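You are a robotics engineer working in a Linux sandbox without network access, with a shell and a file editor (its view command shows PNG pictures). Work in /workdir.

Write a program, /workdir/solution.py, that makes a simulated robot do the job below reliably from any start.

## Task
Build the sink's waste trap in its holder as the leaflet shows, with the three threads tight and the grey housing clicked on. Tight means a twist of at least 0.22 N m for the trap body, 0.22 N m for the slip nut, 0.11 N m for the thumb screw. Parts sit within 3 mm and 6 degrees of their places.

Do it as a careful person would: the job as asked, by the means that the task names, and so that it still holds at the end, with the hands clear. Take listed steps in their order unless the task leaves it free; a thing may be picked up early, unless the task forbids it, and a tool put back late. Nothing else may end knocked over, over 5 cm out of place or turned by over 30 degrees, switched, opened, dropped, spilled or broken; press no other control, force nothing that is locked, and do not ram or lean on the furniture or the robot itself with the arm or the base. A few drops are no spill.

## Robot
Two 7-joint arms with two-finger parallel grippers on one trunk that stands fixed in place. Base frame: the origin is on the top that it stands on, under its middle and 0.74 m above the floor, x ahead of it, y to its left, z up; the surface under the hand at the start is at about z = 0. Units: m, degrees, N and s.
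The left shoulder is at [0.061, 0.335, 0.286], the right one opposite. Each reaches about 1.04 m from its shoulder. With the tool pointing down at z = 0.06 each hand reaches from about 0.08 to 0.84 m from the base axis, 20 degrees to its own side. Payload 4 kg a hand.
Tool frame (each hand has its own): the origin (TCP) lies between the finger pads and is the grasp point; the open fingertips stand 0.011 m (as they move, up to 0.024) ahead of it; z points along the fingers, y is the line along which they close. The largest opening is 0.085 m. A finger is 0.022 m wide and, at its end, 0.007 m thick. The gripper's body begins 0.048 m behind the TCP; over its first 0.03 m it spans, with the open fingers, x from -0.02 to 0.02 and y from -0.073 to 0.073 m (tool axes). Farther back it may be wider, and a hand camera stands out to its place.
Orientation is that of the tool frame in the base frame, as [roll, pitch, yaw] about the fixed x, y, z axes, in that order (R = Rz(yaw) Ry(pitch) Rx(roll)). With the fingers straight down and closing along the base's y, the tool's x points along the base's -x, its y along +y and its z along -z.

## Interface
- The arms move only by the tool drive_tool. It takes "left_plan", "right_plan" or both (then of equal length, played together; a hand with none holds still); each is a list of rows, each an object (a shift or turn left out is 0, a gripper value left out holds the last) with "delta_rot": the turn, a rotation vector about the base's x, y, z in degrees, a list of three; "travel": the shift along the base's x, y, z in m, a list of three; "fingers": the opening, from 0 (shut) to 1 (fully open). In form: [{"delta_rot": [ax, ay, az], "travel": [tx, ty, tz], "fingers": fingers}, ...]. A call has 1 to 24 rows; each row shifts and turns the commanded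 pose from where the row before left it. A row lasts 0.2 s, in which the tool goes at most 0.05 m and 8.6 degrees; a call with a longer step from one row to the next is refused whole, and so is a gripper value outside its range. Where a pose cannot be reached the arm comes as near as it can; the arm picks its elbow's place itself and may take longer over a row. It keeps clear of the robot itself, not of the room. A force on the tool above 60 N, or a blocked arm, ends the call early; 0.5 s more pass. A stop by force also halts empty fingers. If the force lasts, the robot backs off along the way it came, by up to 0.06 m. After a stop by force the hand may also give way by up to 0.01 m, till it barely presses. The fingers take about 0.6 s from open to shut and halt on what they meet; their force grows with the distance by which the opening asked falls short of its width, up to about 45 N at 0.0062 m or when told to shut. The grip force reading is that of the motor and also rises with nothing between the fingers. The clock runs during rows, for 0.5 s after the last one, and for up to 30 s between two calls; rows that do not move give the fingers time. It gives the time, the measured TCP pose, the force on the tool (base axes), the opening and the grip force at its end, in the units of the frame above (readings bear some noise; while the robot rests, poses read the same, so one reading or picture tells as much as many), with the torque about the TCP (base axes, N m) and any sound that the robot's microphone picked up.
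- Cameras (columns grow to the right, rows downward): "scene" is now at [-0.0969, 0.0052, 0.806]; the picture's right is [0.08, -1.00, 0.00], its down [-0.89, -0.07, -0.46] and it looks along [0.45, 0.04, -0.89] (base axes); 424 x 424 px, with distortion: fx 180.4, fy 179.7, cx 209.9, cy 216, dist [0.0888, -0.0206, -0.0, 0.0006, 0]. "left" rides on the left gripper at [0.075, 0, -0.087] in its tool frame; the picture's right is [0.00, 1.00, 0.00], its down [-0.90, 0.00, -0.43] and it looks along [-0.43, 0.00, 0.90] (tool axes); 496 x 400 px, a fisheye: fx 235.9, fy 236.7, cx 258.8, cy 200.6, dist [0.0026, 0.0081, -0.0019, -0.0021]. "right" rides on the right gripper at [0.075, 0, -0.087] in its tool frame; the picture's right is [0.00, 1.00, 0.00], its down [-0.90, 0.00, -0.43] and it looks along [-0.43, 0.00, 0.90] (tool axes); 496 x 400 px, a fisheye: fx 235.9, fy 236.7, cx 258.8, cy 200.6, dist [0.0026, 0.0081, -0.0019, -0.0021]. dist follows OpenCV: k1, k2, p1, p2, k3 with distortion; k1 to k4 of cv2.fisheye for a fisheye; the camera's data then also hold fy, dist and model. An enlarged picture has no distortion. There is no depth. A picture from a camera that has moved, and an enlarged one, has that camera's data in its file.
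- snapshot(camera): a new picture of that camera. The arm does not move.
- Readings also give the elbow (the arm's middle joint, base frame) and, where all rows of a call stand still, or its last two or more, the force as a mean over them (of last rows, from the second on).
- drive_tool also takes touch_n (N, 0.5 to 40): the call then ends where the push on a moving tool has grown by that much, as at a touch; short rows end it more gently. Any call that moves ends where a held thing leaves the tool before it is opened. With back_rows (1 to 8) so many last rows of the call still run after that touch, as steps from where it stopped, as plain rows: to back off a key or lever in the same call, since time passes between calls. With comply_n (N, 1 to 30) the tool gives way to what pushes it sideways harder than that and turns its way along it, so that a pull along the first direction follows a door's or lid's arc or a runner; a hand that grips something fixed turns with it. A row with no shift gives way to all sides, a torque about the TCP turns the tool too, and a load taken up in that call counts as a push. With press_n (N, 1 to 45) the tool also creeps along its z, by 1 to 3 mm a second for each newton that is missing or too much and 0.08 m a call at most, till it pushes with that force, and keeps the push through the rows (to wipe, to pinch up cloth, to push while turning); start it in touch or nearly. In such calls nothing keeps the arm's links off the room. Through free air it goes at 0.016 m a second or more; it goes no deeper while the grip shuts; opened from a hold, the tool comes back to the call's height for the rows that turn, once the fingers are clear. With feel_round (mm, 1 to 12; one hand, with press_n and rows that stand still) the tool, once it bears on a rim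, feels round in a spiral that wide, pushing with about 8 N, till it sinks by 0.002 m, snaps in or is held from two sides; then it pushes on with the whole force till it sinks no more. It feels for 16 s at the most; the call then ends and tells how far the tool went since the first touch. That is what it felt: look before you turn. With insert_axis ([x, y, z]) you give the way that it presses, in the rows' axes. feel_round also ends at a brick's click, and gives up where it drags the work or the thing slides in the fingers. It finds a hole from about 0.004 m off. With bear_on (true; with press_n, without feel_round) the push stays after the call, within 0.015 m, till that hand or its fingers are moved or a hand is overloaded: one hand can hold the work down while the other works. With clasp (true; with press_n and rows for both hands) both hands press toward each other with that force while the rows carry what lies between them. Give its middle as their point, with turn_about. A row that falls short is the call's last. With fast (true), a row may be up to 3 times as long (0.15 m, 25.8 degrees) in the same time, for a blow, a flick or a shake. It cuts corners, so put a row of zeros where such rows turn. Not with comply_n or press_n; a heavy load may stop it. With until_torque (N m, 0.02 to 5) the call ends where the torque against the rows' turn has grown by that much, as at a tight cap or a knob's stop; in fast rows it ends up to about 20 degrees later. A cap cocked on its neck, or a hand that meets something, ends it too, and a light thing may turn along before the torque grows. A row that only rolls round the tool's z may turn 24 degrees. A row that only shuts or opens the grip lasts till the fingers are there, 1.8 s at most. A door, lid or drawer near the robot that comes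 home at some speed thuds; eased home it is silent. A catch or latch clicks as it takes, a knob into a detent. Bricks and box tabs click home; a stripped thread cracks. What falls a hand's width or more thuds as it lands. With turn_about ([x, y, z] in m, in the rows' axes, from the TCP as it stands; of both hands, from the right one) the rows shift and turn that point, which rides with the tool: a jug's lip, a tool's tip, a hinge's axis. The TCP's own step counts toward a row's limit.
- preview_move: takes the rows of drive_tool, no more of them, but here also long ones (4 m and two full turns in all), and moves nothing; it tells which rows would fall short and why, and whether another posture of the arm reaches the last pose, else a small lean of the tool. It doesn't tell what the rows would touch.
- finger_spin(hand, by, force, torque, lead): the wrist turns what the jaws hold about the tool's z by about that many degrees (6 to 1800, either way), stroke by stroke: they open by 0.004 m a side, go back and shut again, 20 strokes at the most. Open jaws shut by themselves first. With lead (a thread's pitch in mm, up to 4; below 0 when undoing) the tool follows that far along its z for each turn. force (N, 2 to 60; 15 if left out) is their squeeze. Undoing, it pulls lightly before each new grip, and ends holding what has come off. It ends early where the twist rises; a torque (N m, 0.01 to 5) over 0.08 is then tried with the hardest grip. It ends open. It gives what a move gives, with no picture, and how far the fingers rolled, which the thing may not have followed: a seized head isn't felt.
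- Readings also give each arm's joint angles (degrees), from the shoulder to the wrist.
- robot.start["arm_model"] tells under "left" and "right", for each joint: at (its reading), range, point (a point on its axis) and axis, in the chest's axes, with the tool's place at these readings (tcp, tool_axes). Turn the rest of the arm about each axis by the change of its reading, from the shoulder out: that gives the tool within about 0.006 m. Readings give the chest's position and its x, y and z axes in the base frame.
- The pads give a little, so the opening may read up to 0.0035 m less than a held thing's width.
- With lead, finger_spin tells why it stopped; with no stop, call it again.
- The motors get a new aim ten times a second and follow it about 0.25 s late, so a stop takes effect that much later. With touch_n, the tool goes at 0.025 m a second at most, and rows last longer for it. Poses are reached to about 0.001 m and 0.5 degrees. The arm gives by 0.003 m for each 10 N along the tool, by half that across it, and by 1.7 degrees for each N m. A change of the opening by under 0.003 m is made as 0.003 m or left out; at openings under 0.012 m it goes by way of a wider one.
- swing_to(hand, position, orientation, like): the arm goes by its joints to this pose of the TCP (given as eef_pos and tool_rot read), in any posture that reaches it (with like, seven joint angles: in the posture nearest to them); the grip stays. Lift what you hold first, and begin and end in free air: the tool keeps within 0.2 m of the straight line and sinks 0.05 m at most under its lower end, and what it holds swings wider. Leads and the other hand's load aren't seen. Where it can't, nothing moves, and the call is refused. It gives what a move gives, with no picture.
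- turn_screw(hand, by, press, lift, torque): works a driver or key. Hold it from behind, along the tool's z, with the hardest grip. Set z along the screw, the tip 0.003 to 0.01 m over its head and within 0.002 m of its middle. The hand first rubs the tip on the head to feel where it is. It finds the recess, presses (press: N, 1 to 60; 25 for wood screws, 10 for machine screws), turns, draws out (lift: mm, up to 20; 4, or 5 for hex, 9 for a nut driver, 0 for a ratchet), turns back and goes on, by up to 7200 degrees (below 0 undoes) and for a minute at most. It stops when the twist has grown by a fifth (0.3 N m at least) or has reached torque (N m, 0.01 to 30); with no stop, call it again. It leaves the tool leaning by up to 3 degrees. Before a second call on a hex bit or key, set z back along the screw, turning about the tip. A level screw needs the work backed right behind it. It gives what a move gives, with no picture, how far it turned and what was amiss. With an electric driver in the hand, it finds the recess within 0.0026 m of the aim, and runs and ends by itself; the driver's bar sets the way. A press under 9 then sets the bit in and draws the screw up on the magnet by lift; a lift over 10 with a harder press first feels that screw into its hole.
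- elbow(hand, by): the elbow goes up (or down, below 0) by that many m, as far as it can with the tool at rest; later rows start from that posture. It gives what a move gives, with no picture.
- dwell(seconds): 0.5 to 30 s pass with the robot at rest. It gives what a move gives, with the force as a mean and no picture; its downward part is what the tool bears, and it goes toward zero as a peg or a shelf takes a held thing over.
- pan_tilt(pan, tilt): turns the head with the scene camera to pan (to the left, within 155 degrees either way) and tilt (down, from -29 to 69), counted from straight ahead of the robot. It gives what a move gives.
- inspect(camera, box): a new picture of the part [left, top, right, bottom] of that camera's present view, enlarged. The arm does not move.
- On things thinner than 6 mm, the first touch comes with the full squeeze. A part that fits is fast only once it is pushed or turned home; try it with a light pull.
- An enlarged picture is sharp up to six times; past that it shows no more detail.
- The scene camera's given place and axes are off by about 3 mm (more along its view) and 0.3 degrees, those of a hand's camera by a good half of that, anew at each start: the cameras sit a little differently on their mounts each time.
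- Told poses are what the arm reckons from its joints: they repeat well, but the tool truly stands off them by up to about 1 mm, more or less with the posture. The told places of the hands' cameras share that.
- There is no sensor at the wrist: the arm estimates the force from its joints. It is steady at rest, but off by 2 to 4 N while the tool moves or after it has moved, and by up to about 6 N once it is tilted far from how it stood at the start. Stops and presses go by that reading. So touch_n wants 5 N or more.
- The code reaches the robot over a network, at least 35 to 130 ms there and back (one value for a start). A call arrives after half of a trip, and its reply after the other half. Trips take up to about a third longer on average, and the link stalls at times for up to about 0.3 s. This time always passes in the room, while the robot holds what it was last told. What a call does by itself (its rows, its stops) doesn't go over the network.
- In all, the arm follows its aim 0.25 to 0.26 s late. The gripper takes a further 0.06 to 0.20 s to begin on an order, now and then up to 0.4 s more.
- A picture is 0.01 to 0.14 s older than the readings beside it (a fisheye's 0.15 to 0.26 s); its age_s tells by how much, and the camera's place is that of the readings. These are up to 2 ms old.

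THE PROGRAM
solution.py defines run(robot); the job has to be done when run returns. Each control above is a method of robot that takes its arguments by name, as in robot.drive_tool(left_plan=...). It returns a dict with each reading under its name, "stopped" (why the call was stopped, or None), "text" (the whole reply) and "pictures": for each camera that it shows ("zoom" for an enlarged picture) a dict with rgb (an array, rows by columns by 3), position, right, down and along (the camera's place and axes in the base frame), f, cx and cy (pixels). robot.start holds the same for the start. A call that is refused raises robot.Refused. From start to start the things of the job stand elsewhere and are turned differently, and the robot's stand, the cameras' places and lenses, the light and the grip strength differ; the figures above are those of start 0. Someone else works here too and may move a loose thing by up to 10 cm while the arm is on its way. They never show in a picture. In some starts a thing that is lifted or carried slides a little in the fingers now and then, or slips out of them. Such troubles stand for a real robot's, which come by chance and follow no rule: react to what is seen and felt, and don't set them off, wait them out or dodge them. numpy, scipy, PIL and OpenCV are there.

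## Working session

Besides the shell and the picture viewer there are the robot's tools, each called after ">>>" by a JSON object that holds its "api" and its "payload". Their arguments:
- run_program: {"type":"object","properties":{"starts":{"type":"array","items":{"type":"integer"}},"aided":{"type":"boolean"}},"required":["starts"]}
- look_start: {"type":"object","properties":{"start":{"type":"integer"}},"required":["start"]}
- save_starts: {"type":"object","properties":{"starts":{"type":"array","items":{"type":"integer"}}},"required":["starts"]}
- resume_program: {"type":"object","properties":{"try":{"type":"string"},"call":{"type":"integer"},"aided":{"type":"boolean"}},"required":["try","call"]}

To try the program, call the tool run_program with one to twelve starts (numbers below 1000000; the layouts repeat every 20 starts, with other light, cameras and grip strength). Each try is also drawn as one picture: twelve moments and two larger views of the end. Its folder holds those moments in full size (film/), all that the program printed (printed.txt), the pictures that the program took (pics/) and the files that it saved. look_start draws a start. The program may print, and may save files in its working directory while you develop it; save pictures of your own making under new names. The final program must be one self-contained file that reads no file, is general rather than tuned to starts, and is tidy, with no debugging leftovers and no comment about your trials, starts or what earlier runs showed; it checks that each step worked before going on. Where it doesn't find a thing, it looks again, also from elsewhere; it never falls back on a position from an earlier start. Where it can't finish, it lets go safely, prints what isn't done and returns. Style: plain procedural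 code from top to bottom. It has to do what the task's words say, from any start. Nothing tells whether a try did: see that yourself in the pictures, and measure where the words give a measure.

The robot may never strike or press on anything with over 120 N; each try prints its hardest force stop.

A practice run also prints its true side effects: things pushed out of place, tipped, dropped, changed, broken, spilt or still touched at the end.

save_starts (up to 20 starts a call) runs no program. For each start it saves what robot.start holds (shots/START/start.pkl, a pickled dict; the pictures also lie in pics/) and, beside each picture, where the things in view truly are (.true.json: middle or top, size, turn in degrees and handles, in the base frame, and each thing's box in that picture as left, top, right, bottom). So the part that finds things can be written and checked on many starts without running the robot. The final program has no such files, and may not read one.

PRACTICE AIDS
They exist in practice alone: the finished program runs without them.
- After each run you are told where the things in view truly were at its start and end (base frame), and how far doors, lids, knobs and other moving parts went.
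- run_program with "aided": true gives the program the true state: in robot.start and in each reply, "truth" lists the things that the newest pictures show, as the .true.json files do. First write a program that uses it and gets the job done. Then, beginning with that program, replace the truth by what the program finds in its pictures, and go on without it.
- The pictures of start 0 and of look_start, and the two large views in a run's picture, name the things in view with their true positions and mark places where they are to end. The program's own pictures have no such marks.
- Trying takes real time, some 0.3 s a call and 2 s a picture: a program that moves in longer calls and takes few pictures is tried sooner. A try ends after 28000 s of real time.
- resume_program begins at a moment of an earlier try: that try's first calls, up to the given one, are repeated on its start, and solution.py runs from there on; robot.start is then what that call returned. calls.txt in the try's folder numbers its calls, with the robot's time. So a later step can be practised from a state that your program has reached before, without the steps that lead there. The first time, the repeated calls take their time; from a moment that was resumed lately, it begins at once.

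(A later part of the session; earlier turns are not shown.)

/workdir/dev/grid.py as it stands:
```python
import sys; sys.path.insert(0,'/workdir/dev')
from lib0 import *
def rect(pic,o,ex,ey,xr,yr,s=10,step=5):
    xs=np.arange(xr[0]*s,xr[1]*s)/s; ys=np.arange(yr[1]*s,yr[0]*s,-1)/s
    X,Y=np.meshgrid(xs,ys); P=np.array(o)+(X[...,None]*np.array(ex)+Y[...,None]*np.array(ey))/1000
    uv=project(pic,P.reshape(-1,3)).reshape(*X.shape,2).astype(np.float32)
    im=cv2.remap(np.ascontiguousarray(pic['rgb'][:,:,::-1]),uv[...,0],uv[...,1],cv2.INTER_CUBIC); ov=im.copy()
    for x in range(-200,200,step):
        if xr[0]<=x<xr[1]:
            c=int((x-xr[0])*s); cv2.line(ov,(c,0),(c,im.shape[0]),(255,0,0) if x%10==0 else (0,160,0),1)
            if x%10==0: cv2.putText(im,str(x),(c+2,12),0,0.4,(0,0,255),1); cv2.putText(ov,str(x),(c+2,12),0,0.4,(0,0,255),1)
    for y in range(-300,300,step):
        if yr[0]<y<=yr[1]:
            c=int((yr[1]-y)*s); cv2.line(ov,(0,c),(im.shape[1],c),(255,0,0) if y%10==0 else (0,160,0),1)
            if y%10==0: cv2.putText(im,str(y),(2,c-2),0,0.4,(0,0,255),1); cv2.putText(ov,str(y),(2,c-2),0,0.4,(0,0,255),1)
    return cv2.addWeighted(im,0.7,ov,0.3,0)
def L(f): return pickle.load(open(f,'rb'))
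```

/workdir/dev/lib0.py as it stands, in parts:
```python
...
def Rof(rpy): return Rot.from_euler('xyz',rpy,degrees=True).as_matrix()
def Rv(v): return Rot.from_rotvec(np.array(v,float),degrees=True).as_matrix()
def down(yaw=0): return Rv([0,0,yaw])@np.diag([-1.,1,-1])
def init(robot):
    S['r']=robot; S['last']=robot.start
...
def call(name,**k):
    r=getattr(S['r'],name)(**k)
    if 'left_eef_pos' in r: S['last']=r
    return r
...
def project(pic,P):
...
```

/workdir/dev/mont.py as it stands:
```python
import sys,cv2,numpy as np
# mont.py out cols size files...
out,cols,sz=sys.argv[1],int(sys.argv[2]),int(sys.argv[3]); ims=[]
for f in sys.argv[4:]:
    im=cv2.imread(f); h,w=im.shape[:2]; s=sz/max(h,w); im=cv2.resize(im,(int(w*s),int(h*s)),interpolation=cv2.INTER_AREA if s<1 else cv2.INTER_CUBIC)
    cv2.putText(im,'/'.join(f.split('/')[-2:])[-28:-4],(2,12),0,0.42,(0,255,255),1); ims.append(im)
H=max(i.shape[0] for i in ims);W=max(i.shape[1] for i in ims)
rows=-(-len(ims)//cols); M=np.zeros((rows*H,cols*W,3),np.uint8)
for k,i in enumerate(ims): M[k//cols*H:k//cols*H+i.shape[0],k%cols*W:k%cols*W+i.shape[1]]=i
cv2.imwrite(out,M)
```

>>> {"api": "run_program", "payload": {"starts": [20], "aided": true}}

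```text
start 20: the program ran to its end; ended at 49 s after 35 calls; force stops 0; side effects: none; picture: runs/007_start20/film.png
truly, at the start (base frame, m): trap cup middle [0.138, -0.062, 0.031], turned -163.0 degrees; cup seal middle [0.265, 0.089, 0.011], turned -92.0 degrees; dip tube middle [0.24, -0.087, 0.03], turned 105.0 degrees; inlet pipe middle [0.341, 0.14, 0.048], turned -9.0 degrees; pipe washer middle [0.35, 0.086, 0.012], turned -92.0 degrees; waste gasket middle [0.435, 0.083, 0.011], turned -92.0 degrees; waste strainer middle [0.439, -0.132, 0.006], turned 93.0 degrees; trap body middle [0.347, -0.256, 0.025], turned -86.0 degrees; slip nut middle [0.173, 0.11, 0.012], turned 148.0 degrees; waste housing middle [0.451, 0.243, 0.023], turned -177.0 degrees; thumb screw middle [0.226, 0.011, 0.01], turned -39.0 degrees; trap leaflet middle [0.614, 0.012, 0.133], turned -88.0 degrees; seal rest middle [0.35, 0.086, 0.005], turned -92.0 degrees; soap grate middle [0.378, -0.355, 0.007], turned -86.0 degrees; short flask middle [0.438, -0.435, 0.04], turned -90.0 degrees; screw block middle [0.288, 0.265, 0.011], turned -90.0 degrees
truly, at the end (base frame, m): trap cup middle [0.138, -0.062, 0.031], turned -163.0 degrees; cup seal middle [0.265, 0.089, 0.011], turned -92.0 degrees; dip tube middle [0.24, -0.087, 0.03], turned 105.0 degrees; inlet pipe middle [0.341, 0.14, 0.048], turned -9.0 degrees; pipe washer middle [0.35, 0.086, 0.012], turned -92.0 degrees; waste gasket middle [0.435, 0.083, 0.011], turned -92.0 degrees; waste strainer middle [0.439, -0.132, 0.006], turned 93.0 degrees; trap body middle [0.347, -0.256, 0.025], turned -86.0 degrees; slip nut middle [0.173, 0.11, 0.012], turned 148.0 degrees; waste housing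 middle [0.451, 0.243, 0.023], turned -177.0 degrees; thumb screw middle [0.226, 0.011, 0.01], turned -39.0 degrees; soap grate middle [0.378, -0.355, 0.007], turned -86.0 degrees; black pump head middle [0.265, -0.36, 0.009], turned -90.0 degrees; short flask middle [0.438, -0.435, 0.04], turned -90.0 degrees; neck seal middle [0.343, -0.445, 0.005], turned -90.0 degrees; black collar middle [0.258, -0.435, 0.013], turned -90.0 degrees
.0, 20.9, -9.3, 113.9, 4.7, 45.6, 137.2]
[0.0003, 0, 0] 15.8 [0.3506, -0.1004, 0.15] [-179.9, 0.0, -179.8] [0.3, -0.3, 3.2] [31.0, 20.9, -9.3, 113.9, 4.7, 45.6, 137.2]
[0.0003, 0, 0] 16.6 [0.3506, -0.1003, 0.15] [-179.9, 0.0, -179.8] [0.3, -0.3, 3.1] [31.0, 20.9, -9.3, 113.9, 4.7, 45.6, 137.2]
[0, 0, -0.0005] 17.3 [0.3506, -0.1003, 0.15] [-179.9, 0.0, -179.8] [0.3, -0.4, 3.2] [31.0, 20.9, -9.3, 113.9, 4.7, 45.6, 137.2]
[0, 0, -0.0005] 18.1 [0.3505, -0.1002, 0.1489] [-179.9, 0.0, -179.8] [1.4, -1.2, 1.0] [31.0, 21.0, -9.3, 114.0, 4.7, 45.4, 137.2]
[0, 0, -0.0005] 18.8 [0.3506, -0.1001, 0.1491] [-179.9, 0.0, -179.8] [1.4, -1.2, 1.1] [31.0, 21.0, -9.3, 114.0, 4.7, 45.4, 137.2]
[0, -0.0005, 0] 19.6 [0.3506, -0.1001, 0.1491] [-179.9, 0.0, -179.8] [1.4, -1.2, 1.1] [31.0, 21.0, -9.3, 114.0, 4.7, 45.4, 137.2]
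[0, -0.0005, 0] 20.3 [0.351, -0.101, 0.149] [-179.9, 0.0, -179.8] [0.5, -1.2, 1.8] [30.9, 21.0, -9.3, 114.0, 4.7, 45.4, 137.3]
[0, -0.0005, 0] 21.0 [0.3508, -0.1015, 0.1488] [-179.9, 0.0, -179.8] [0.4, -1.2, 2.1] [30.8, 20.9, -9.3, 114.2, 4.7, 45.3, 137.4]
[0.05, 0, 0] 22.0 [0.4015, -0.1015, 0.1484] [-180.0, -0.1, -179.8] [-0.1, -0.4, 0.4] [28.3, 25.3, -7.2, 106.6, 4.0, 48.5, 142.7]
[0, 0, 0] 22.7 [0.401, -0.1016, 0.149] [-179.9, 0.0, -179.8] [0.2, -0.9, 0.7] [28.5, 25.1, -7.1, 106.8, 4.1, 48.3, 142.5]
[-0.05, 0, 0] 23.7 [0.3505, -0.1016, 0.1484] [-179.9, 0.2, -179.8] [0.6, 0.1, 1.7] [31.5, 20.8, -8.5, 114.3, 4.5, 45.1, 137.6]
[0, 0, 0] 24.4 [0.3513, -0.1019, 0.1486] [-179.9, 0.0, -179.8] [1.9, 1.2, 0.9] [31.4, 20.9, -8.5, 114.1, 4.4, 45.3, 137.8]
[0, 0, 0.05] 26.9 [0.3509, -0.1016, 0.1985] [-180.0, 0.0, -179.8] [0.9, -0.7, -0.6] [30.3, 16.2, -9.7, 109.6, 3.4, 54.5, 138.7]
[0, 0, -0.05] 29.5 [0.3515, -0.1016, 0.1482] [-179.9, 0.0, -179.8] [2.1, -0.1, 0.3] [32.1, 20.9, -7.5, 114.1, 3.8, 45.2, 138.3]
[0, 0, -0.02] 30.8 [0.3507, -0.1011, 0.1285] [-179.9, 0.0, -179.7] [0.6, 0.0, 1.3] [32.4, 23.1, -7.5, 115.7, 4.5, 41.6, 137.6]
dict_keys(['stopped', 'text', 'right hand would fall short', 'truth', 'pictures']) right hand would fall short: row 1 (row 1: joint 4 at its end (1 is at the shoulder); short by 0.135 m and 0.0 degrees; no clear posture reaches the last pose from here)
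dict_keys(['stopped', 'text', 'every row is in reach', 'truth', 'pictures']) every row is in reach
33.5 [-9.5, 4.2, -26.1, 113.9, 2.0, 62.4, 162.5] [0.3498, -0.2504, 0.25] [180.0, -0.1, -180.0]
44.1 [-46.7, 23.8, -23.5, 115.7, -58.4, 92.7, -41.4] [0.3803, 0.2012, 0.3886] [-179.2, 79.8, 90.7]
```

```bash
cd /workdir/runs/007*; head -22 printed.txt | cut -c1-190 | grep -v "^right_\|chest"; cat > ../../dev/g2.py <<'E'
from grid import *
import glob
D=glob.glob('/workdir/runs/007*')[0]
ims=[]
for n in 'abc':
    p=L(f'{D}/g{n}.pkl'); t=np.array(p['state']['right_eef_pos'])
    ims.append(rect(p,t,[-1,0,0],[0,0,1],(-110,110),(-40,280),2.2,10))
cv2.imwrite('/workdir/pics/m1.png',np.hstack(ims))
E
cd ../../dev; python3 g2.py; python3 mont.py ../pics/m2.png 2 500 ../runs/007*/g[de].png
```

```text
t: 5.9
left_eef_pos: [0.1999, 0.7504, 0.3496]
left_tool_rot: [-180.0, -0.1, -110.1]
left_wrist_force: [0.7, 0.6, -0.1]
left_moment: [-0.12, -0.06, 0.14]
left_gripper_width: 0.0852
left_gripper_force: 0.1
left_joint angles: [-110.4, 32.2, -69.8, 75.4, 30.0, 92.1, 155.3]
left_elbow: [-0.0261, 0.5321, 0.6449]
head pan, tilt: [-13.9, 68.8]
9.1 [30.9, 12.4, -8.9, 103.7, 2.2, 64.1, 139.6] [0.3499, -0.0997, 0.2505] [-180.0, 0.0, -179.8]
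[0, 0, 0] 9.8 [0.3502, -0.0998, 0.2503] [-180.0, 0.0, -179.8] [0.6, -3.7, -0.2] [30.9, 12.4, -9.0, 103.6, 2.2, 64.1, 139.7]
```

View /workdir/pics/m1.png

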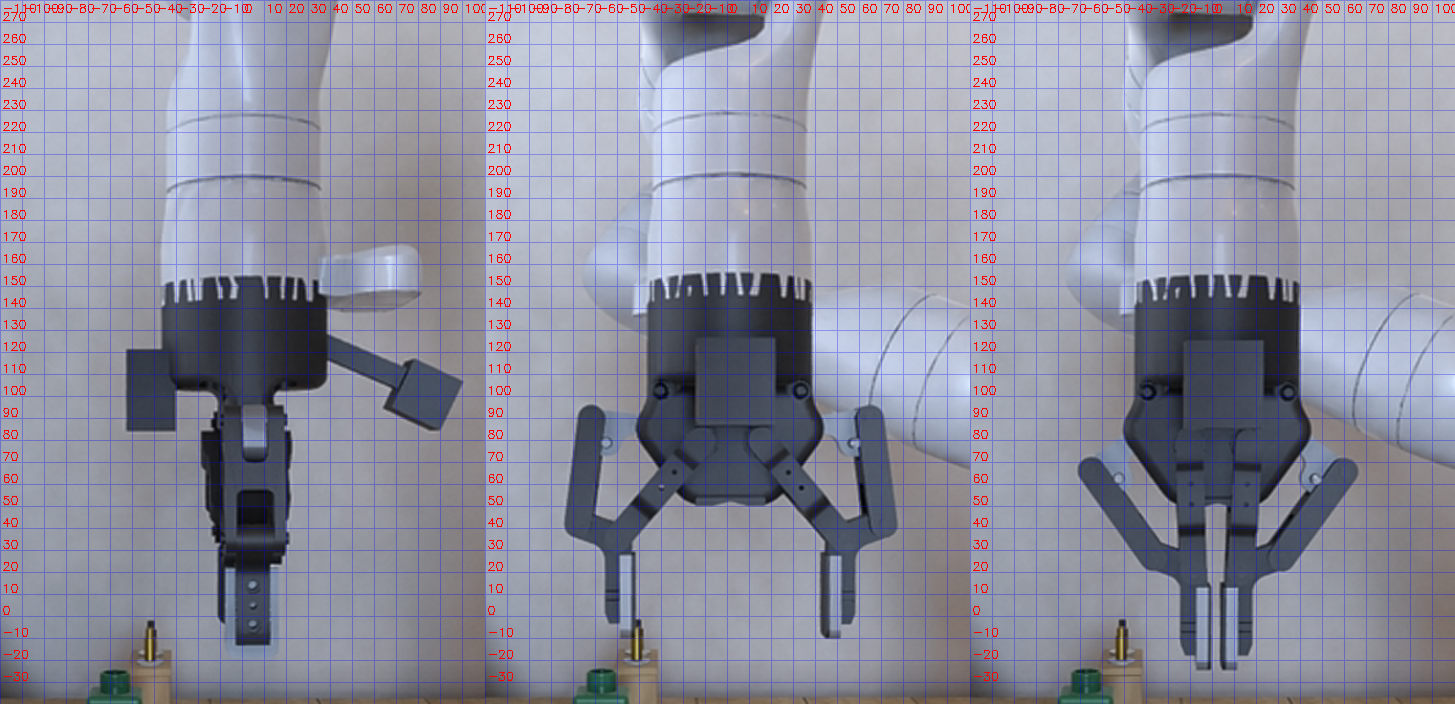

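View /workdir/pics/m2.png

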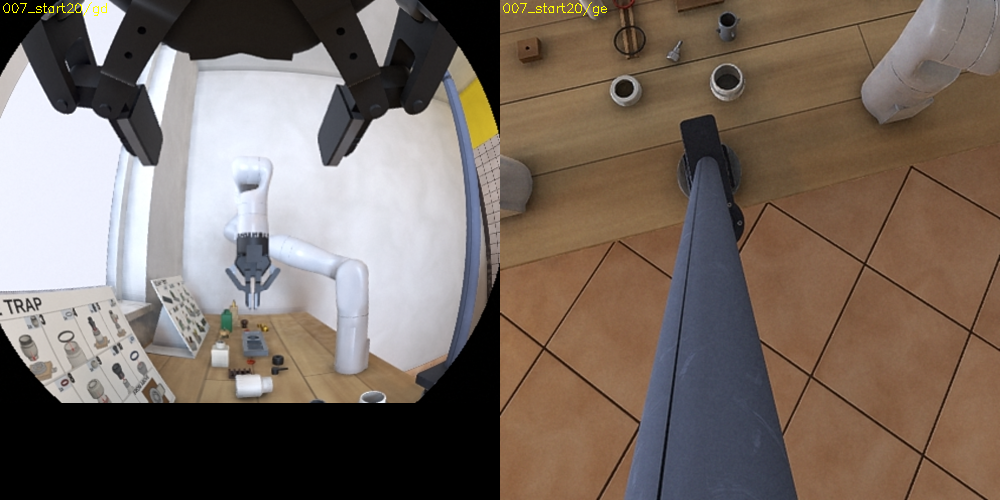

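```bash
cd /workdir; sed -n 21,27p runs/007*/printed.txt | cut -c1-120
cat > dev/e6.py <<'E'
def run(robot):
    init(robot)
    r=call('swing_to',hand='right',position=[0.35,-0.1,0.15],orientation=[180,0,180],like=[38,20,0,114,0,46,142])
    cmd=np.array([0.35,-0.1,0.15]); rng=np.random.default_rng(0)
    def d(v,n=1,z=0,**k):
        nonlocal cmd
        v=np.array(v,float); cmd=cmd+v
        r=call('drive_tool',right_plan=[{'travel':list(v/n)}]*n+[{}]*z,**k); return (np.array(r['right_eef_pos'])-cmd)*1000,r
    for mode in ['fast','fast+3','slow','slow+3']:
        E=[];A=[]
        for i in range(12):
            v=rng.uniform(-0.02,0.02,3)+([0.35,-0.1,0.15]-cmd)
            e,r=d(v,1 if 'fast' in mode else 6,3 if '+' in mode else 0); E.append(e); A.append(Rot.from_matrix(Rof(r['right_tool_rot'])@down().T).as_rotvec(degrees=True))
        print(mode,np.mean(E,0),np.std(E,0),np.mean(A,0),np.std(A,0))
    for i in range(4):
        v=rng.uniform(-0.02,0.02,3)+([0.35,-0.1,0.15]-cmd); e,r=d(v,3); out=[e.round(1)]
        for k in range(4): e,r=d([0,0,0],3); out.append(e.round(1))
        print('rest',*out)
    for i in range(5):
        v=rng.uniform(-0.02,0.02,3)+([0.35,-0.1,0.15]-cmd); e,r=d(v,3); tgt=cmd.copy(); out=[]
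        for k in range(6):
            e=tgt-np.array(r['right_eef_pos']); out.append(round(np.linalg.norm(e[:2])*1000,2)); _,r=d(e*0.7,1,1)
        print('servo',*out)
    for i in range(3):
        e,r=d([0,0,0.02],1); out=[]
        for k in range(8): e,r=d([0,0,-0.0025],1); out.append(e[:2].round(1))
        print('down',*out)
E
cat dev/lib0.py dev/e6.py > solution.py
```

```text
9.1 [30.9, 12.4, -8.9, 103.7, 2.2, 64.1, 139.6] [0.3499, -0.0997, 0.2505] [-180.0, 0.0, -179.8]
[0, 0, 0] 9.8 [0.3502, -0.0998, 0.2503] [-180.0, 0.0, -179.8] [0.6, -3.7, -0.2] [30.9, 12.4, -9.0, 103.6, 2.2, 64.1, 139
[0, 0, 0] 10.6 [0.3502, -0.0998, 0.2503] [-180.0, 0.0, -179.8] [0.8, -3.7, -0.2] [30.9, 12.4, -9.0, 103.6, 2.2, 64.1, 13
[0, 0, -0.1] 11.7 [0.3497, -0.0998, 0.1494] [-179.8, -0.1, -179.7] [1.2, -1.5, 3.5] [31.2, 21.0, -9.3, 113.9, 4.7, 45.7,
[0, 0, 0] 12.4 [0.3497, -0.1001, 0.1501] [-179.9, 0.0, -179.8] [1.5, -0.6, 3.6] [31.1, 20.8, -9.3, 114.0, 4.7, 45.5, 137
[0, 0, 0] 13.6 [0.3497, -0.1001, 0.1501] [-179.9, 0.0, -179.8] [1.5, -0.7, 3.5] [31.1, 20.8, -9.3, 114.0, 4.7, 45.5, 137
[0.0003, 0, 0] 14.3 [0.3497, -0.1001, 0.1501] [-179.9, 0.0, -179.8] [1.5, -0.6, 3.5] [31.1, 20.8, -9.3, 114.0, 4.7, 45.5
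```

>>> {"api": "run_program", "payload": {"starts": [20]}}

```text
start 20: the program ran to its end; ended at 155 s after 131 calls; force stops 0; side effects: none; picture: runs/008_start20/film.png
truly, at the start (base frame, m): trap cup middle [0.138, -0.062, 0.031], turned -163.0 degrees; cup seal middle [0.265, 0.089, 0.011], turned -92.0 degrees; dip tube middle [0.24, -0.087, 0.03], turned 105.0 degrees; inlet pipe middle [0.341, 0.14, 0.048], turned -9.0 degrees; pipe washer middle [0.35, 0.086, 0.012], turned -92.0 degrees; waste gasket middle [0.435, 0.083, 0.011], turned -92.0 degrees; waste strainer middle [0.439, -0.132, 0.006], turned 93.0 degrees; trap body middle [0.347, -0.256, 0.025], turned -86.0 degrees; slip nut middle [0.173, 0.11, 0.012], turned 148.0 degrees; waste housing middle [0.451, 0.243, 0.023], turned -177.0 degrees; thumb screw middle [0.226, 0.011, 0.01], turned -39.0 degrees; trap leaflet middle [0.614, 0.012, 0.133], turned -88.0 degrees; seal rest middle [0.35, 0.086, 0.005], turned -92.0 degrees; soap grate middle [0.378, -0.355, 0.007], turned -86.0 degrees; short flask middle [0.438, -0.435, 0.04], turned -90.0 degrees; screw block middle [0.288, 0.265, 0.011], turned -90.0 degrees
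truly, at the end (base frame, m): trap cup middle [0.138, -0.062, 0.031], turned -163.0 degrees; cup seal middle [0.265, 0.089, 0.011], turned -92.0 degrees; dip tube middle [0.24, -0.087, 0.03], turned 105.0 degrees; inlet pipe middle [0.341, 0.14, 0.048], turned -9.0 degrees; pipe washer middle [0.35, 0.086, 0.012], turned -92.0 degrees; waste gasket middle [0.435, 0.083, 0.011], turned -92.0 degrees; waste strainer middle [0.439, -0.132, 0.006], turned 93.0 degrees; trap body middle [0.347, -0.256, 0.025], turned -86.0 degrees; slip nut middle [0.173, 0.11, 0.012], turned 148.0 degrees; waste housing middle [0.451, 0.243, 0.023], turned -177.0 degrees; thumb screw middle [0.226, 0.011, 0.01], turned -39.0 degrees; seal rest middle [0.35, 0.086, 0.005], turned -92.0 degrees; trap leaflet middle [0.614, 0.012, 0.133], turned -88.0 degrees; soap grate middle [0.378, -0.355, 0.007], turned -86.0 degrees; black pump head middle [0.265, -0.36, 0.009], turned -90.0 degrees; screw block middle [0.288, 0.265, 0.011], turned -90.0 degrees
fast [-0.003  -0.0983  0.0926] [0.3989 0.2937 0.4965] [-0.0335  0.1416  0.1501] [0.0944 0.1255 0.0501]
fast+3 [-0.2214 -0.0069  0.1958] [0.2698 0.2462 0.2176] [0.0333 0.     0.1   ] [0.0471 0.     0.    ]
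slow [-0.4557  0.7197  0.2915] [0.4204 0.4742 0.355 ] [0.05   0.0001 0.1333] [0.05   0.0408 0.0472]
slow+3 [0.0616 0.9075 0.5065] [0.3949 0.2969 0.3312] [0.0083 0.     0.1   ] [0.0276 0.     0.    ]
rest [0.9 0.7 0.9] [0.9 0.7 0.8] [0.9 0.8 0.8] [0.9 0.7 0.8] [0.9 0.7 0.8]
rest [0.9 1.4 1.6] [1.  1.2 0.9] [1.  1.2 1. ] [1.  1.2 1. ] [1.  1.2 1. ]
rest [0.3 0.7 0.6] [0.4 0.7 0.9] [0.4 0.7 0.9] [0.4 0.7 0.9] [0.4 0.6 0.9]
rest [0.5 0.9 1.4] [0.3 1.  1.1] [0.3 1.  1.1] [0.3 1.  1.1] [0.3 1.  1.1]
servo 1.4 0.37 0.37 1.44 0.09 0.09
servo 0.74 0.92 0.67 0.23 0.23 0.23
servo 1.28 0.92 0.26 0.26 0.26 0.26
servo 1.67 0.99 0.65 0.41 0.41 0.69
servo 1.86 0.67 0.41 0.34 0.57 0.52
down [1.9 0.6] [0.8 1.1] [1.  1.3] [1.2 1.5] [1.5 0.7] [1.4 0.8] [1.8 1.1] [1.8 1.1]
down [1.3 1. ] [1.  0.8] [1.  0.8] [1.4 1. ] [1.4 1.2] [1.5 1. ] [1.1 1. ] [1.1 0.5]
down [1.4 0.9] [1.2 0.9] [1.1 0.8] [1.7 1. ] [1.4 0.9] [1.3 0.8] [1.  0.8] [1.4 0.9]
```

```bash
cd /workdir; cat > dev/g3.py <<'E'
from grid import *
from scipy.optimize import minimize
from scipy.signal import find_peaks
D='/workdir/runs/004_start0'
def polar(p,c,z,rmax):
    r=np.arange(0,rmax,0.05)/1000; th=np.linspace(0,2*np.pi,120,endpoint=False)
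    P=np.stack([c[0]+r[None]*np.cos(th)[:,None],c[1]+r[None]*np.sin(th)[:,None],np.full((120,len(r)),z)],-1)
    uv=project(p,P.reshape(-1,3)).reshape(120,-1,2).astype(np.float32)
    im=cv2.remap(p['rgb'].astype(np.float32),uv[...,0],uv[...,1],cv2.INTER_CUBIC)
    return r*1000,np.linalg.norm(np.gradient(cv2.GaussianBlur(im,(0,0),1,sigmaY=0.1),axis=1),axis=2),im
for n,c,z in [('trap_cup',(.138,-.062),.062),('dip_tube',(.24,-.087),.06),('inlet_pipe',(.341,.14),.096),('slip_nut',(.173,.11),.024),('waste_housing',(.451,.243),.046),('waste_strainer',(.439,-.132),.012),('cup_seal',(.265,.089),.011),('pipe_washer',(.35,.086),.015),('waste_gasket',(.435,.083),.0135),('holder',(.3375,-.0715),.025)]:
    p=L(f'{D}/{n}0.pkl')
    f=lambda q:-np.sum(np.sqrt(polar(p,np.array(q)/1000,z,33)[1]+.01).mean(0)**4)
    best=min(((f(q),q) for q in [(c[0]*1000+a,c[1]*1000+b) for a in np.arange(-5,5.1,.5) for b in np.arange(-5,5.1,.5)]))[1]
    q=minimize(f,best,method='Nelder-Mead',options=dict(initial_simplex=np.array(best)+[[0,0],[.3,0],[0,.3]])).x
    r,g,im=polar(p,q/1000,z,33); m=np.median(g,0); pk,_=find_peaks(m,prominence=0.15)
    print(n,q.round(1),'H',round(p['position'][2]-z,3),' '.join(f'{r[k]:.2f}:{m[k]:.1f}' for k in pk))
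E
cd dev; python3 g3.py; cat > g4.py <<'E'
from grid import *
D='/workdir/runs/004_start0'
a=rect(L(f'{D}/holder0.pkl'),[.3375,-.0715,.025],[0,-1,0],[1,0,0],(-45,45),(-45,45),6)
b=rect(L(f'{D}/trap_body0.pkl'),[.347,-.256,.028],Rv([0,0,4])@[0,-1,0],Rv([0,0,4])@[1,0,0],(-50,50),(-45,45),6)
c=rect(L(f'{D}/thumb_screw0.pkl'),[.226,.011,.010],Rv([0,0,-39])@[0,-1,0],Rv([0,0,-39])@[1,0,0],(-15,15),(-22.5,22.5),12)
cv2.imwrite('/workdir/pics/m1.png',np.hstack([a,b,c]))
E
python3 g4.py
```

```text
trap_cup [136.7 -61.4] H 0.23 0.15:0.9 0.45:1.0 0.85:1.1 1.15:1.0 1.65:1.0 1.95:0.9 2.45:1.0 2.70:0.9 4.10:1.0 4.65:1.0 5.90:1.0 7.25:1.0 8.10:0.9 8.80:1.0 11.05:1.0 12.05:1.0 12.50:0.9 13.75:1.0 14.10:1.0 14.55:1.0 15.85:1.0 16.45:1.0 17.60:2.2 17.80:6.0 18.15:5.1 19.80:1.4 20.80:2.7 21.40:12.0 22.30:7.5 23.75:8.0 24.75:11.4 25.65:1.1 26.55:13.6 28.25:1.0 28.55:1.0 29.70:1.0 30.15:1.0 30.60:1.0 32.15:1.0 32.60:1.0
dip_tube [238.2 -87.1] H 0.231 0.15:1.3 0.50:0.9 1.00:0.8 1.35:1.1 1.75:1.1 2.05:1.0 3.45:1.0 3.85:1.0 4.35:1.0 5.30:1.0 6.30:1.0 6.60:1.0 7.00:0.9 7.95:1.0 9.05:1.0 9.95:2.2 10.30:17.5 10.70:2.1 11.00:1.1 11.65:1.6 12.10:1.8 12.55:1.8 13.05:2.1 13.65:2.2 14.50:3.7 15.30:2.7 15.85:2.1 16.50:1.9 16.85:1.4 18.15:1.0 18.75:1.0 19.65:1.0 20.20:1.0 20.50:1.0 21.60:1.0 22.90:1.0 23.40:1.0 23.95:1.0 24.15:1.0 25.25:1.0 26.25:1.0 27.45:1.0 27.90:1.1 29.25:1.0 29.55:1.1 30.30:1.1 31.25:1.2 32.65:1.2
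inlet_pipe [342.  140.3] H 0.212 0.50:0.6 1.20:0.6 3.20:0.5 7.20:0.7 10.85:1.1 12.35:2.9 12.50:2.9 13.15:23.3 14.05:7.6 15.50:5.0 15.90:1.8 16.25:25.2 17.85:0.6 19.80:0.6 24.80:0.6 32.40:0.6
slip_nut [173.9 109.9] H 0.248 0.15:0.5 16.05:1.7 16.55:25.9 17.60:6.4 23.55:5.3 24.25:1.5 25.00:14.4 25.35:2.3 28.00:0.6 29.85:0.6
waste_housing [451.6 243.5] H 0.237 0.55:0.9 1.20:0.6 2.95:9.7 3.30:9.1 4.05:16.6 4.45:1.7 6.10:16.1 6.45:3.2 6.85:7.7 9.10:0.5 11.50:1.5 11.75:1.9 13.35:0.6 14.45:0.6 19.60:3.1 20.05:6.2 20.25:7.1 21.10:3.6 22.45:3.3 23.15:4.6 23.35:4.6 24.25:1.3 24.70:1.3 28.95:4.5
waste_strainer [ 438.  -130.5] H 0.254 0.20:2.1 0.60:1.3 1.00:1.8 1.45:1.3 1.75:1.3 2.15:1.4 3.05:2.9 3.45:22.6 3.85:2.4 4.80:0.9 5.50:0.9 6.40:0.9 7.15:0.9 8.00:1.4 8.35:1.7 9.15:1.2 10.05:1.1 11.30:1.0 11.85:1.0 12.60:1.2 13.10:1.3 13.85:1.4 14.50:7.4 14.90:1.5 15.90:1.5 17.05:1.5 17.65:1.3 18.75:1.2 19.30:10.1 20.20:0.9 21.70:0.9 22.30:0.9 23.90:0.9 25.90:0.9 26.20:0.9 27.95:1.0 28.80:9.7 29.45:3.4 31.60:1.0
cup_seal [266.2  89.4] H 0.26 1.55:0.6 2.30:0.7 5.60:1.0 9.35:0.5 11.95:0.7 12.80:0.7 15.85:0.6 17.30:0.6 20.05:0.6 22.50:0.7 23.55:0.7 25.30:14.4 26.40:2.2 28.55:2.3 29.00:19.1
pipe_washer [350.7  85.6] H 0.257 2.30:0.5 4.40:0.8 5.25:0.9 6.25:0.8 11.05:1.0 13.75:0.7 16.30:6.2 16.65:6.4 17.50:4.0 19.45:4.0 20.15:7.8 24.10:0.6 28.95:0.5
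waste_gasket [437.2  82.1] H 0.258 0.15:0.7 1.45:0.7 2.15:0.6 2.50:0.6 4.45:0.7 5.40:0.9 5.90:0.8 11.70:0.8 12.30:0.7 19.05:0.7 19.85:0.6 21.55:0.6 23.50:7.7 24.65:4.1 28.70:2.9 29.30:10.8 32.05:0.5
holder [342.2 -67.7] H 0.256 0.15:6.2 30.00:0.4
```

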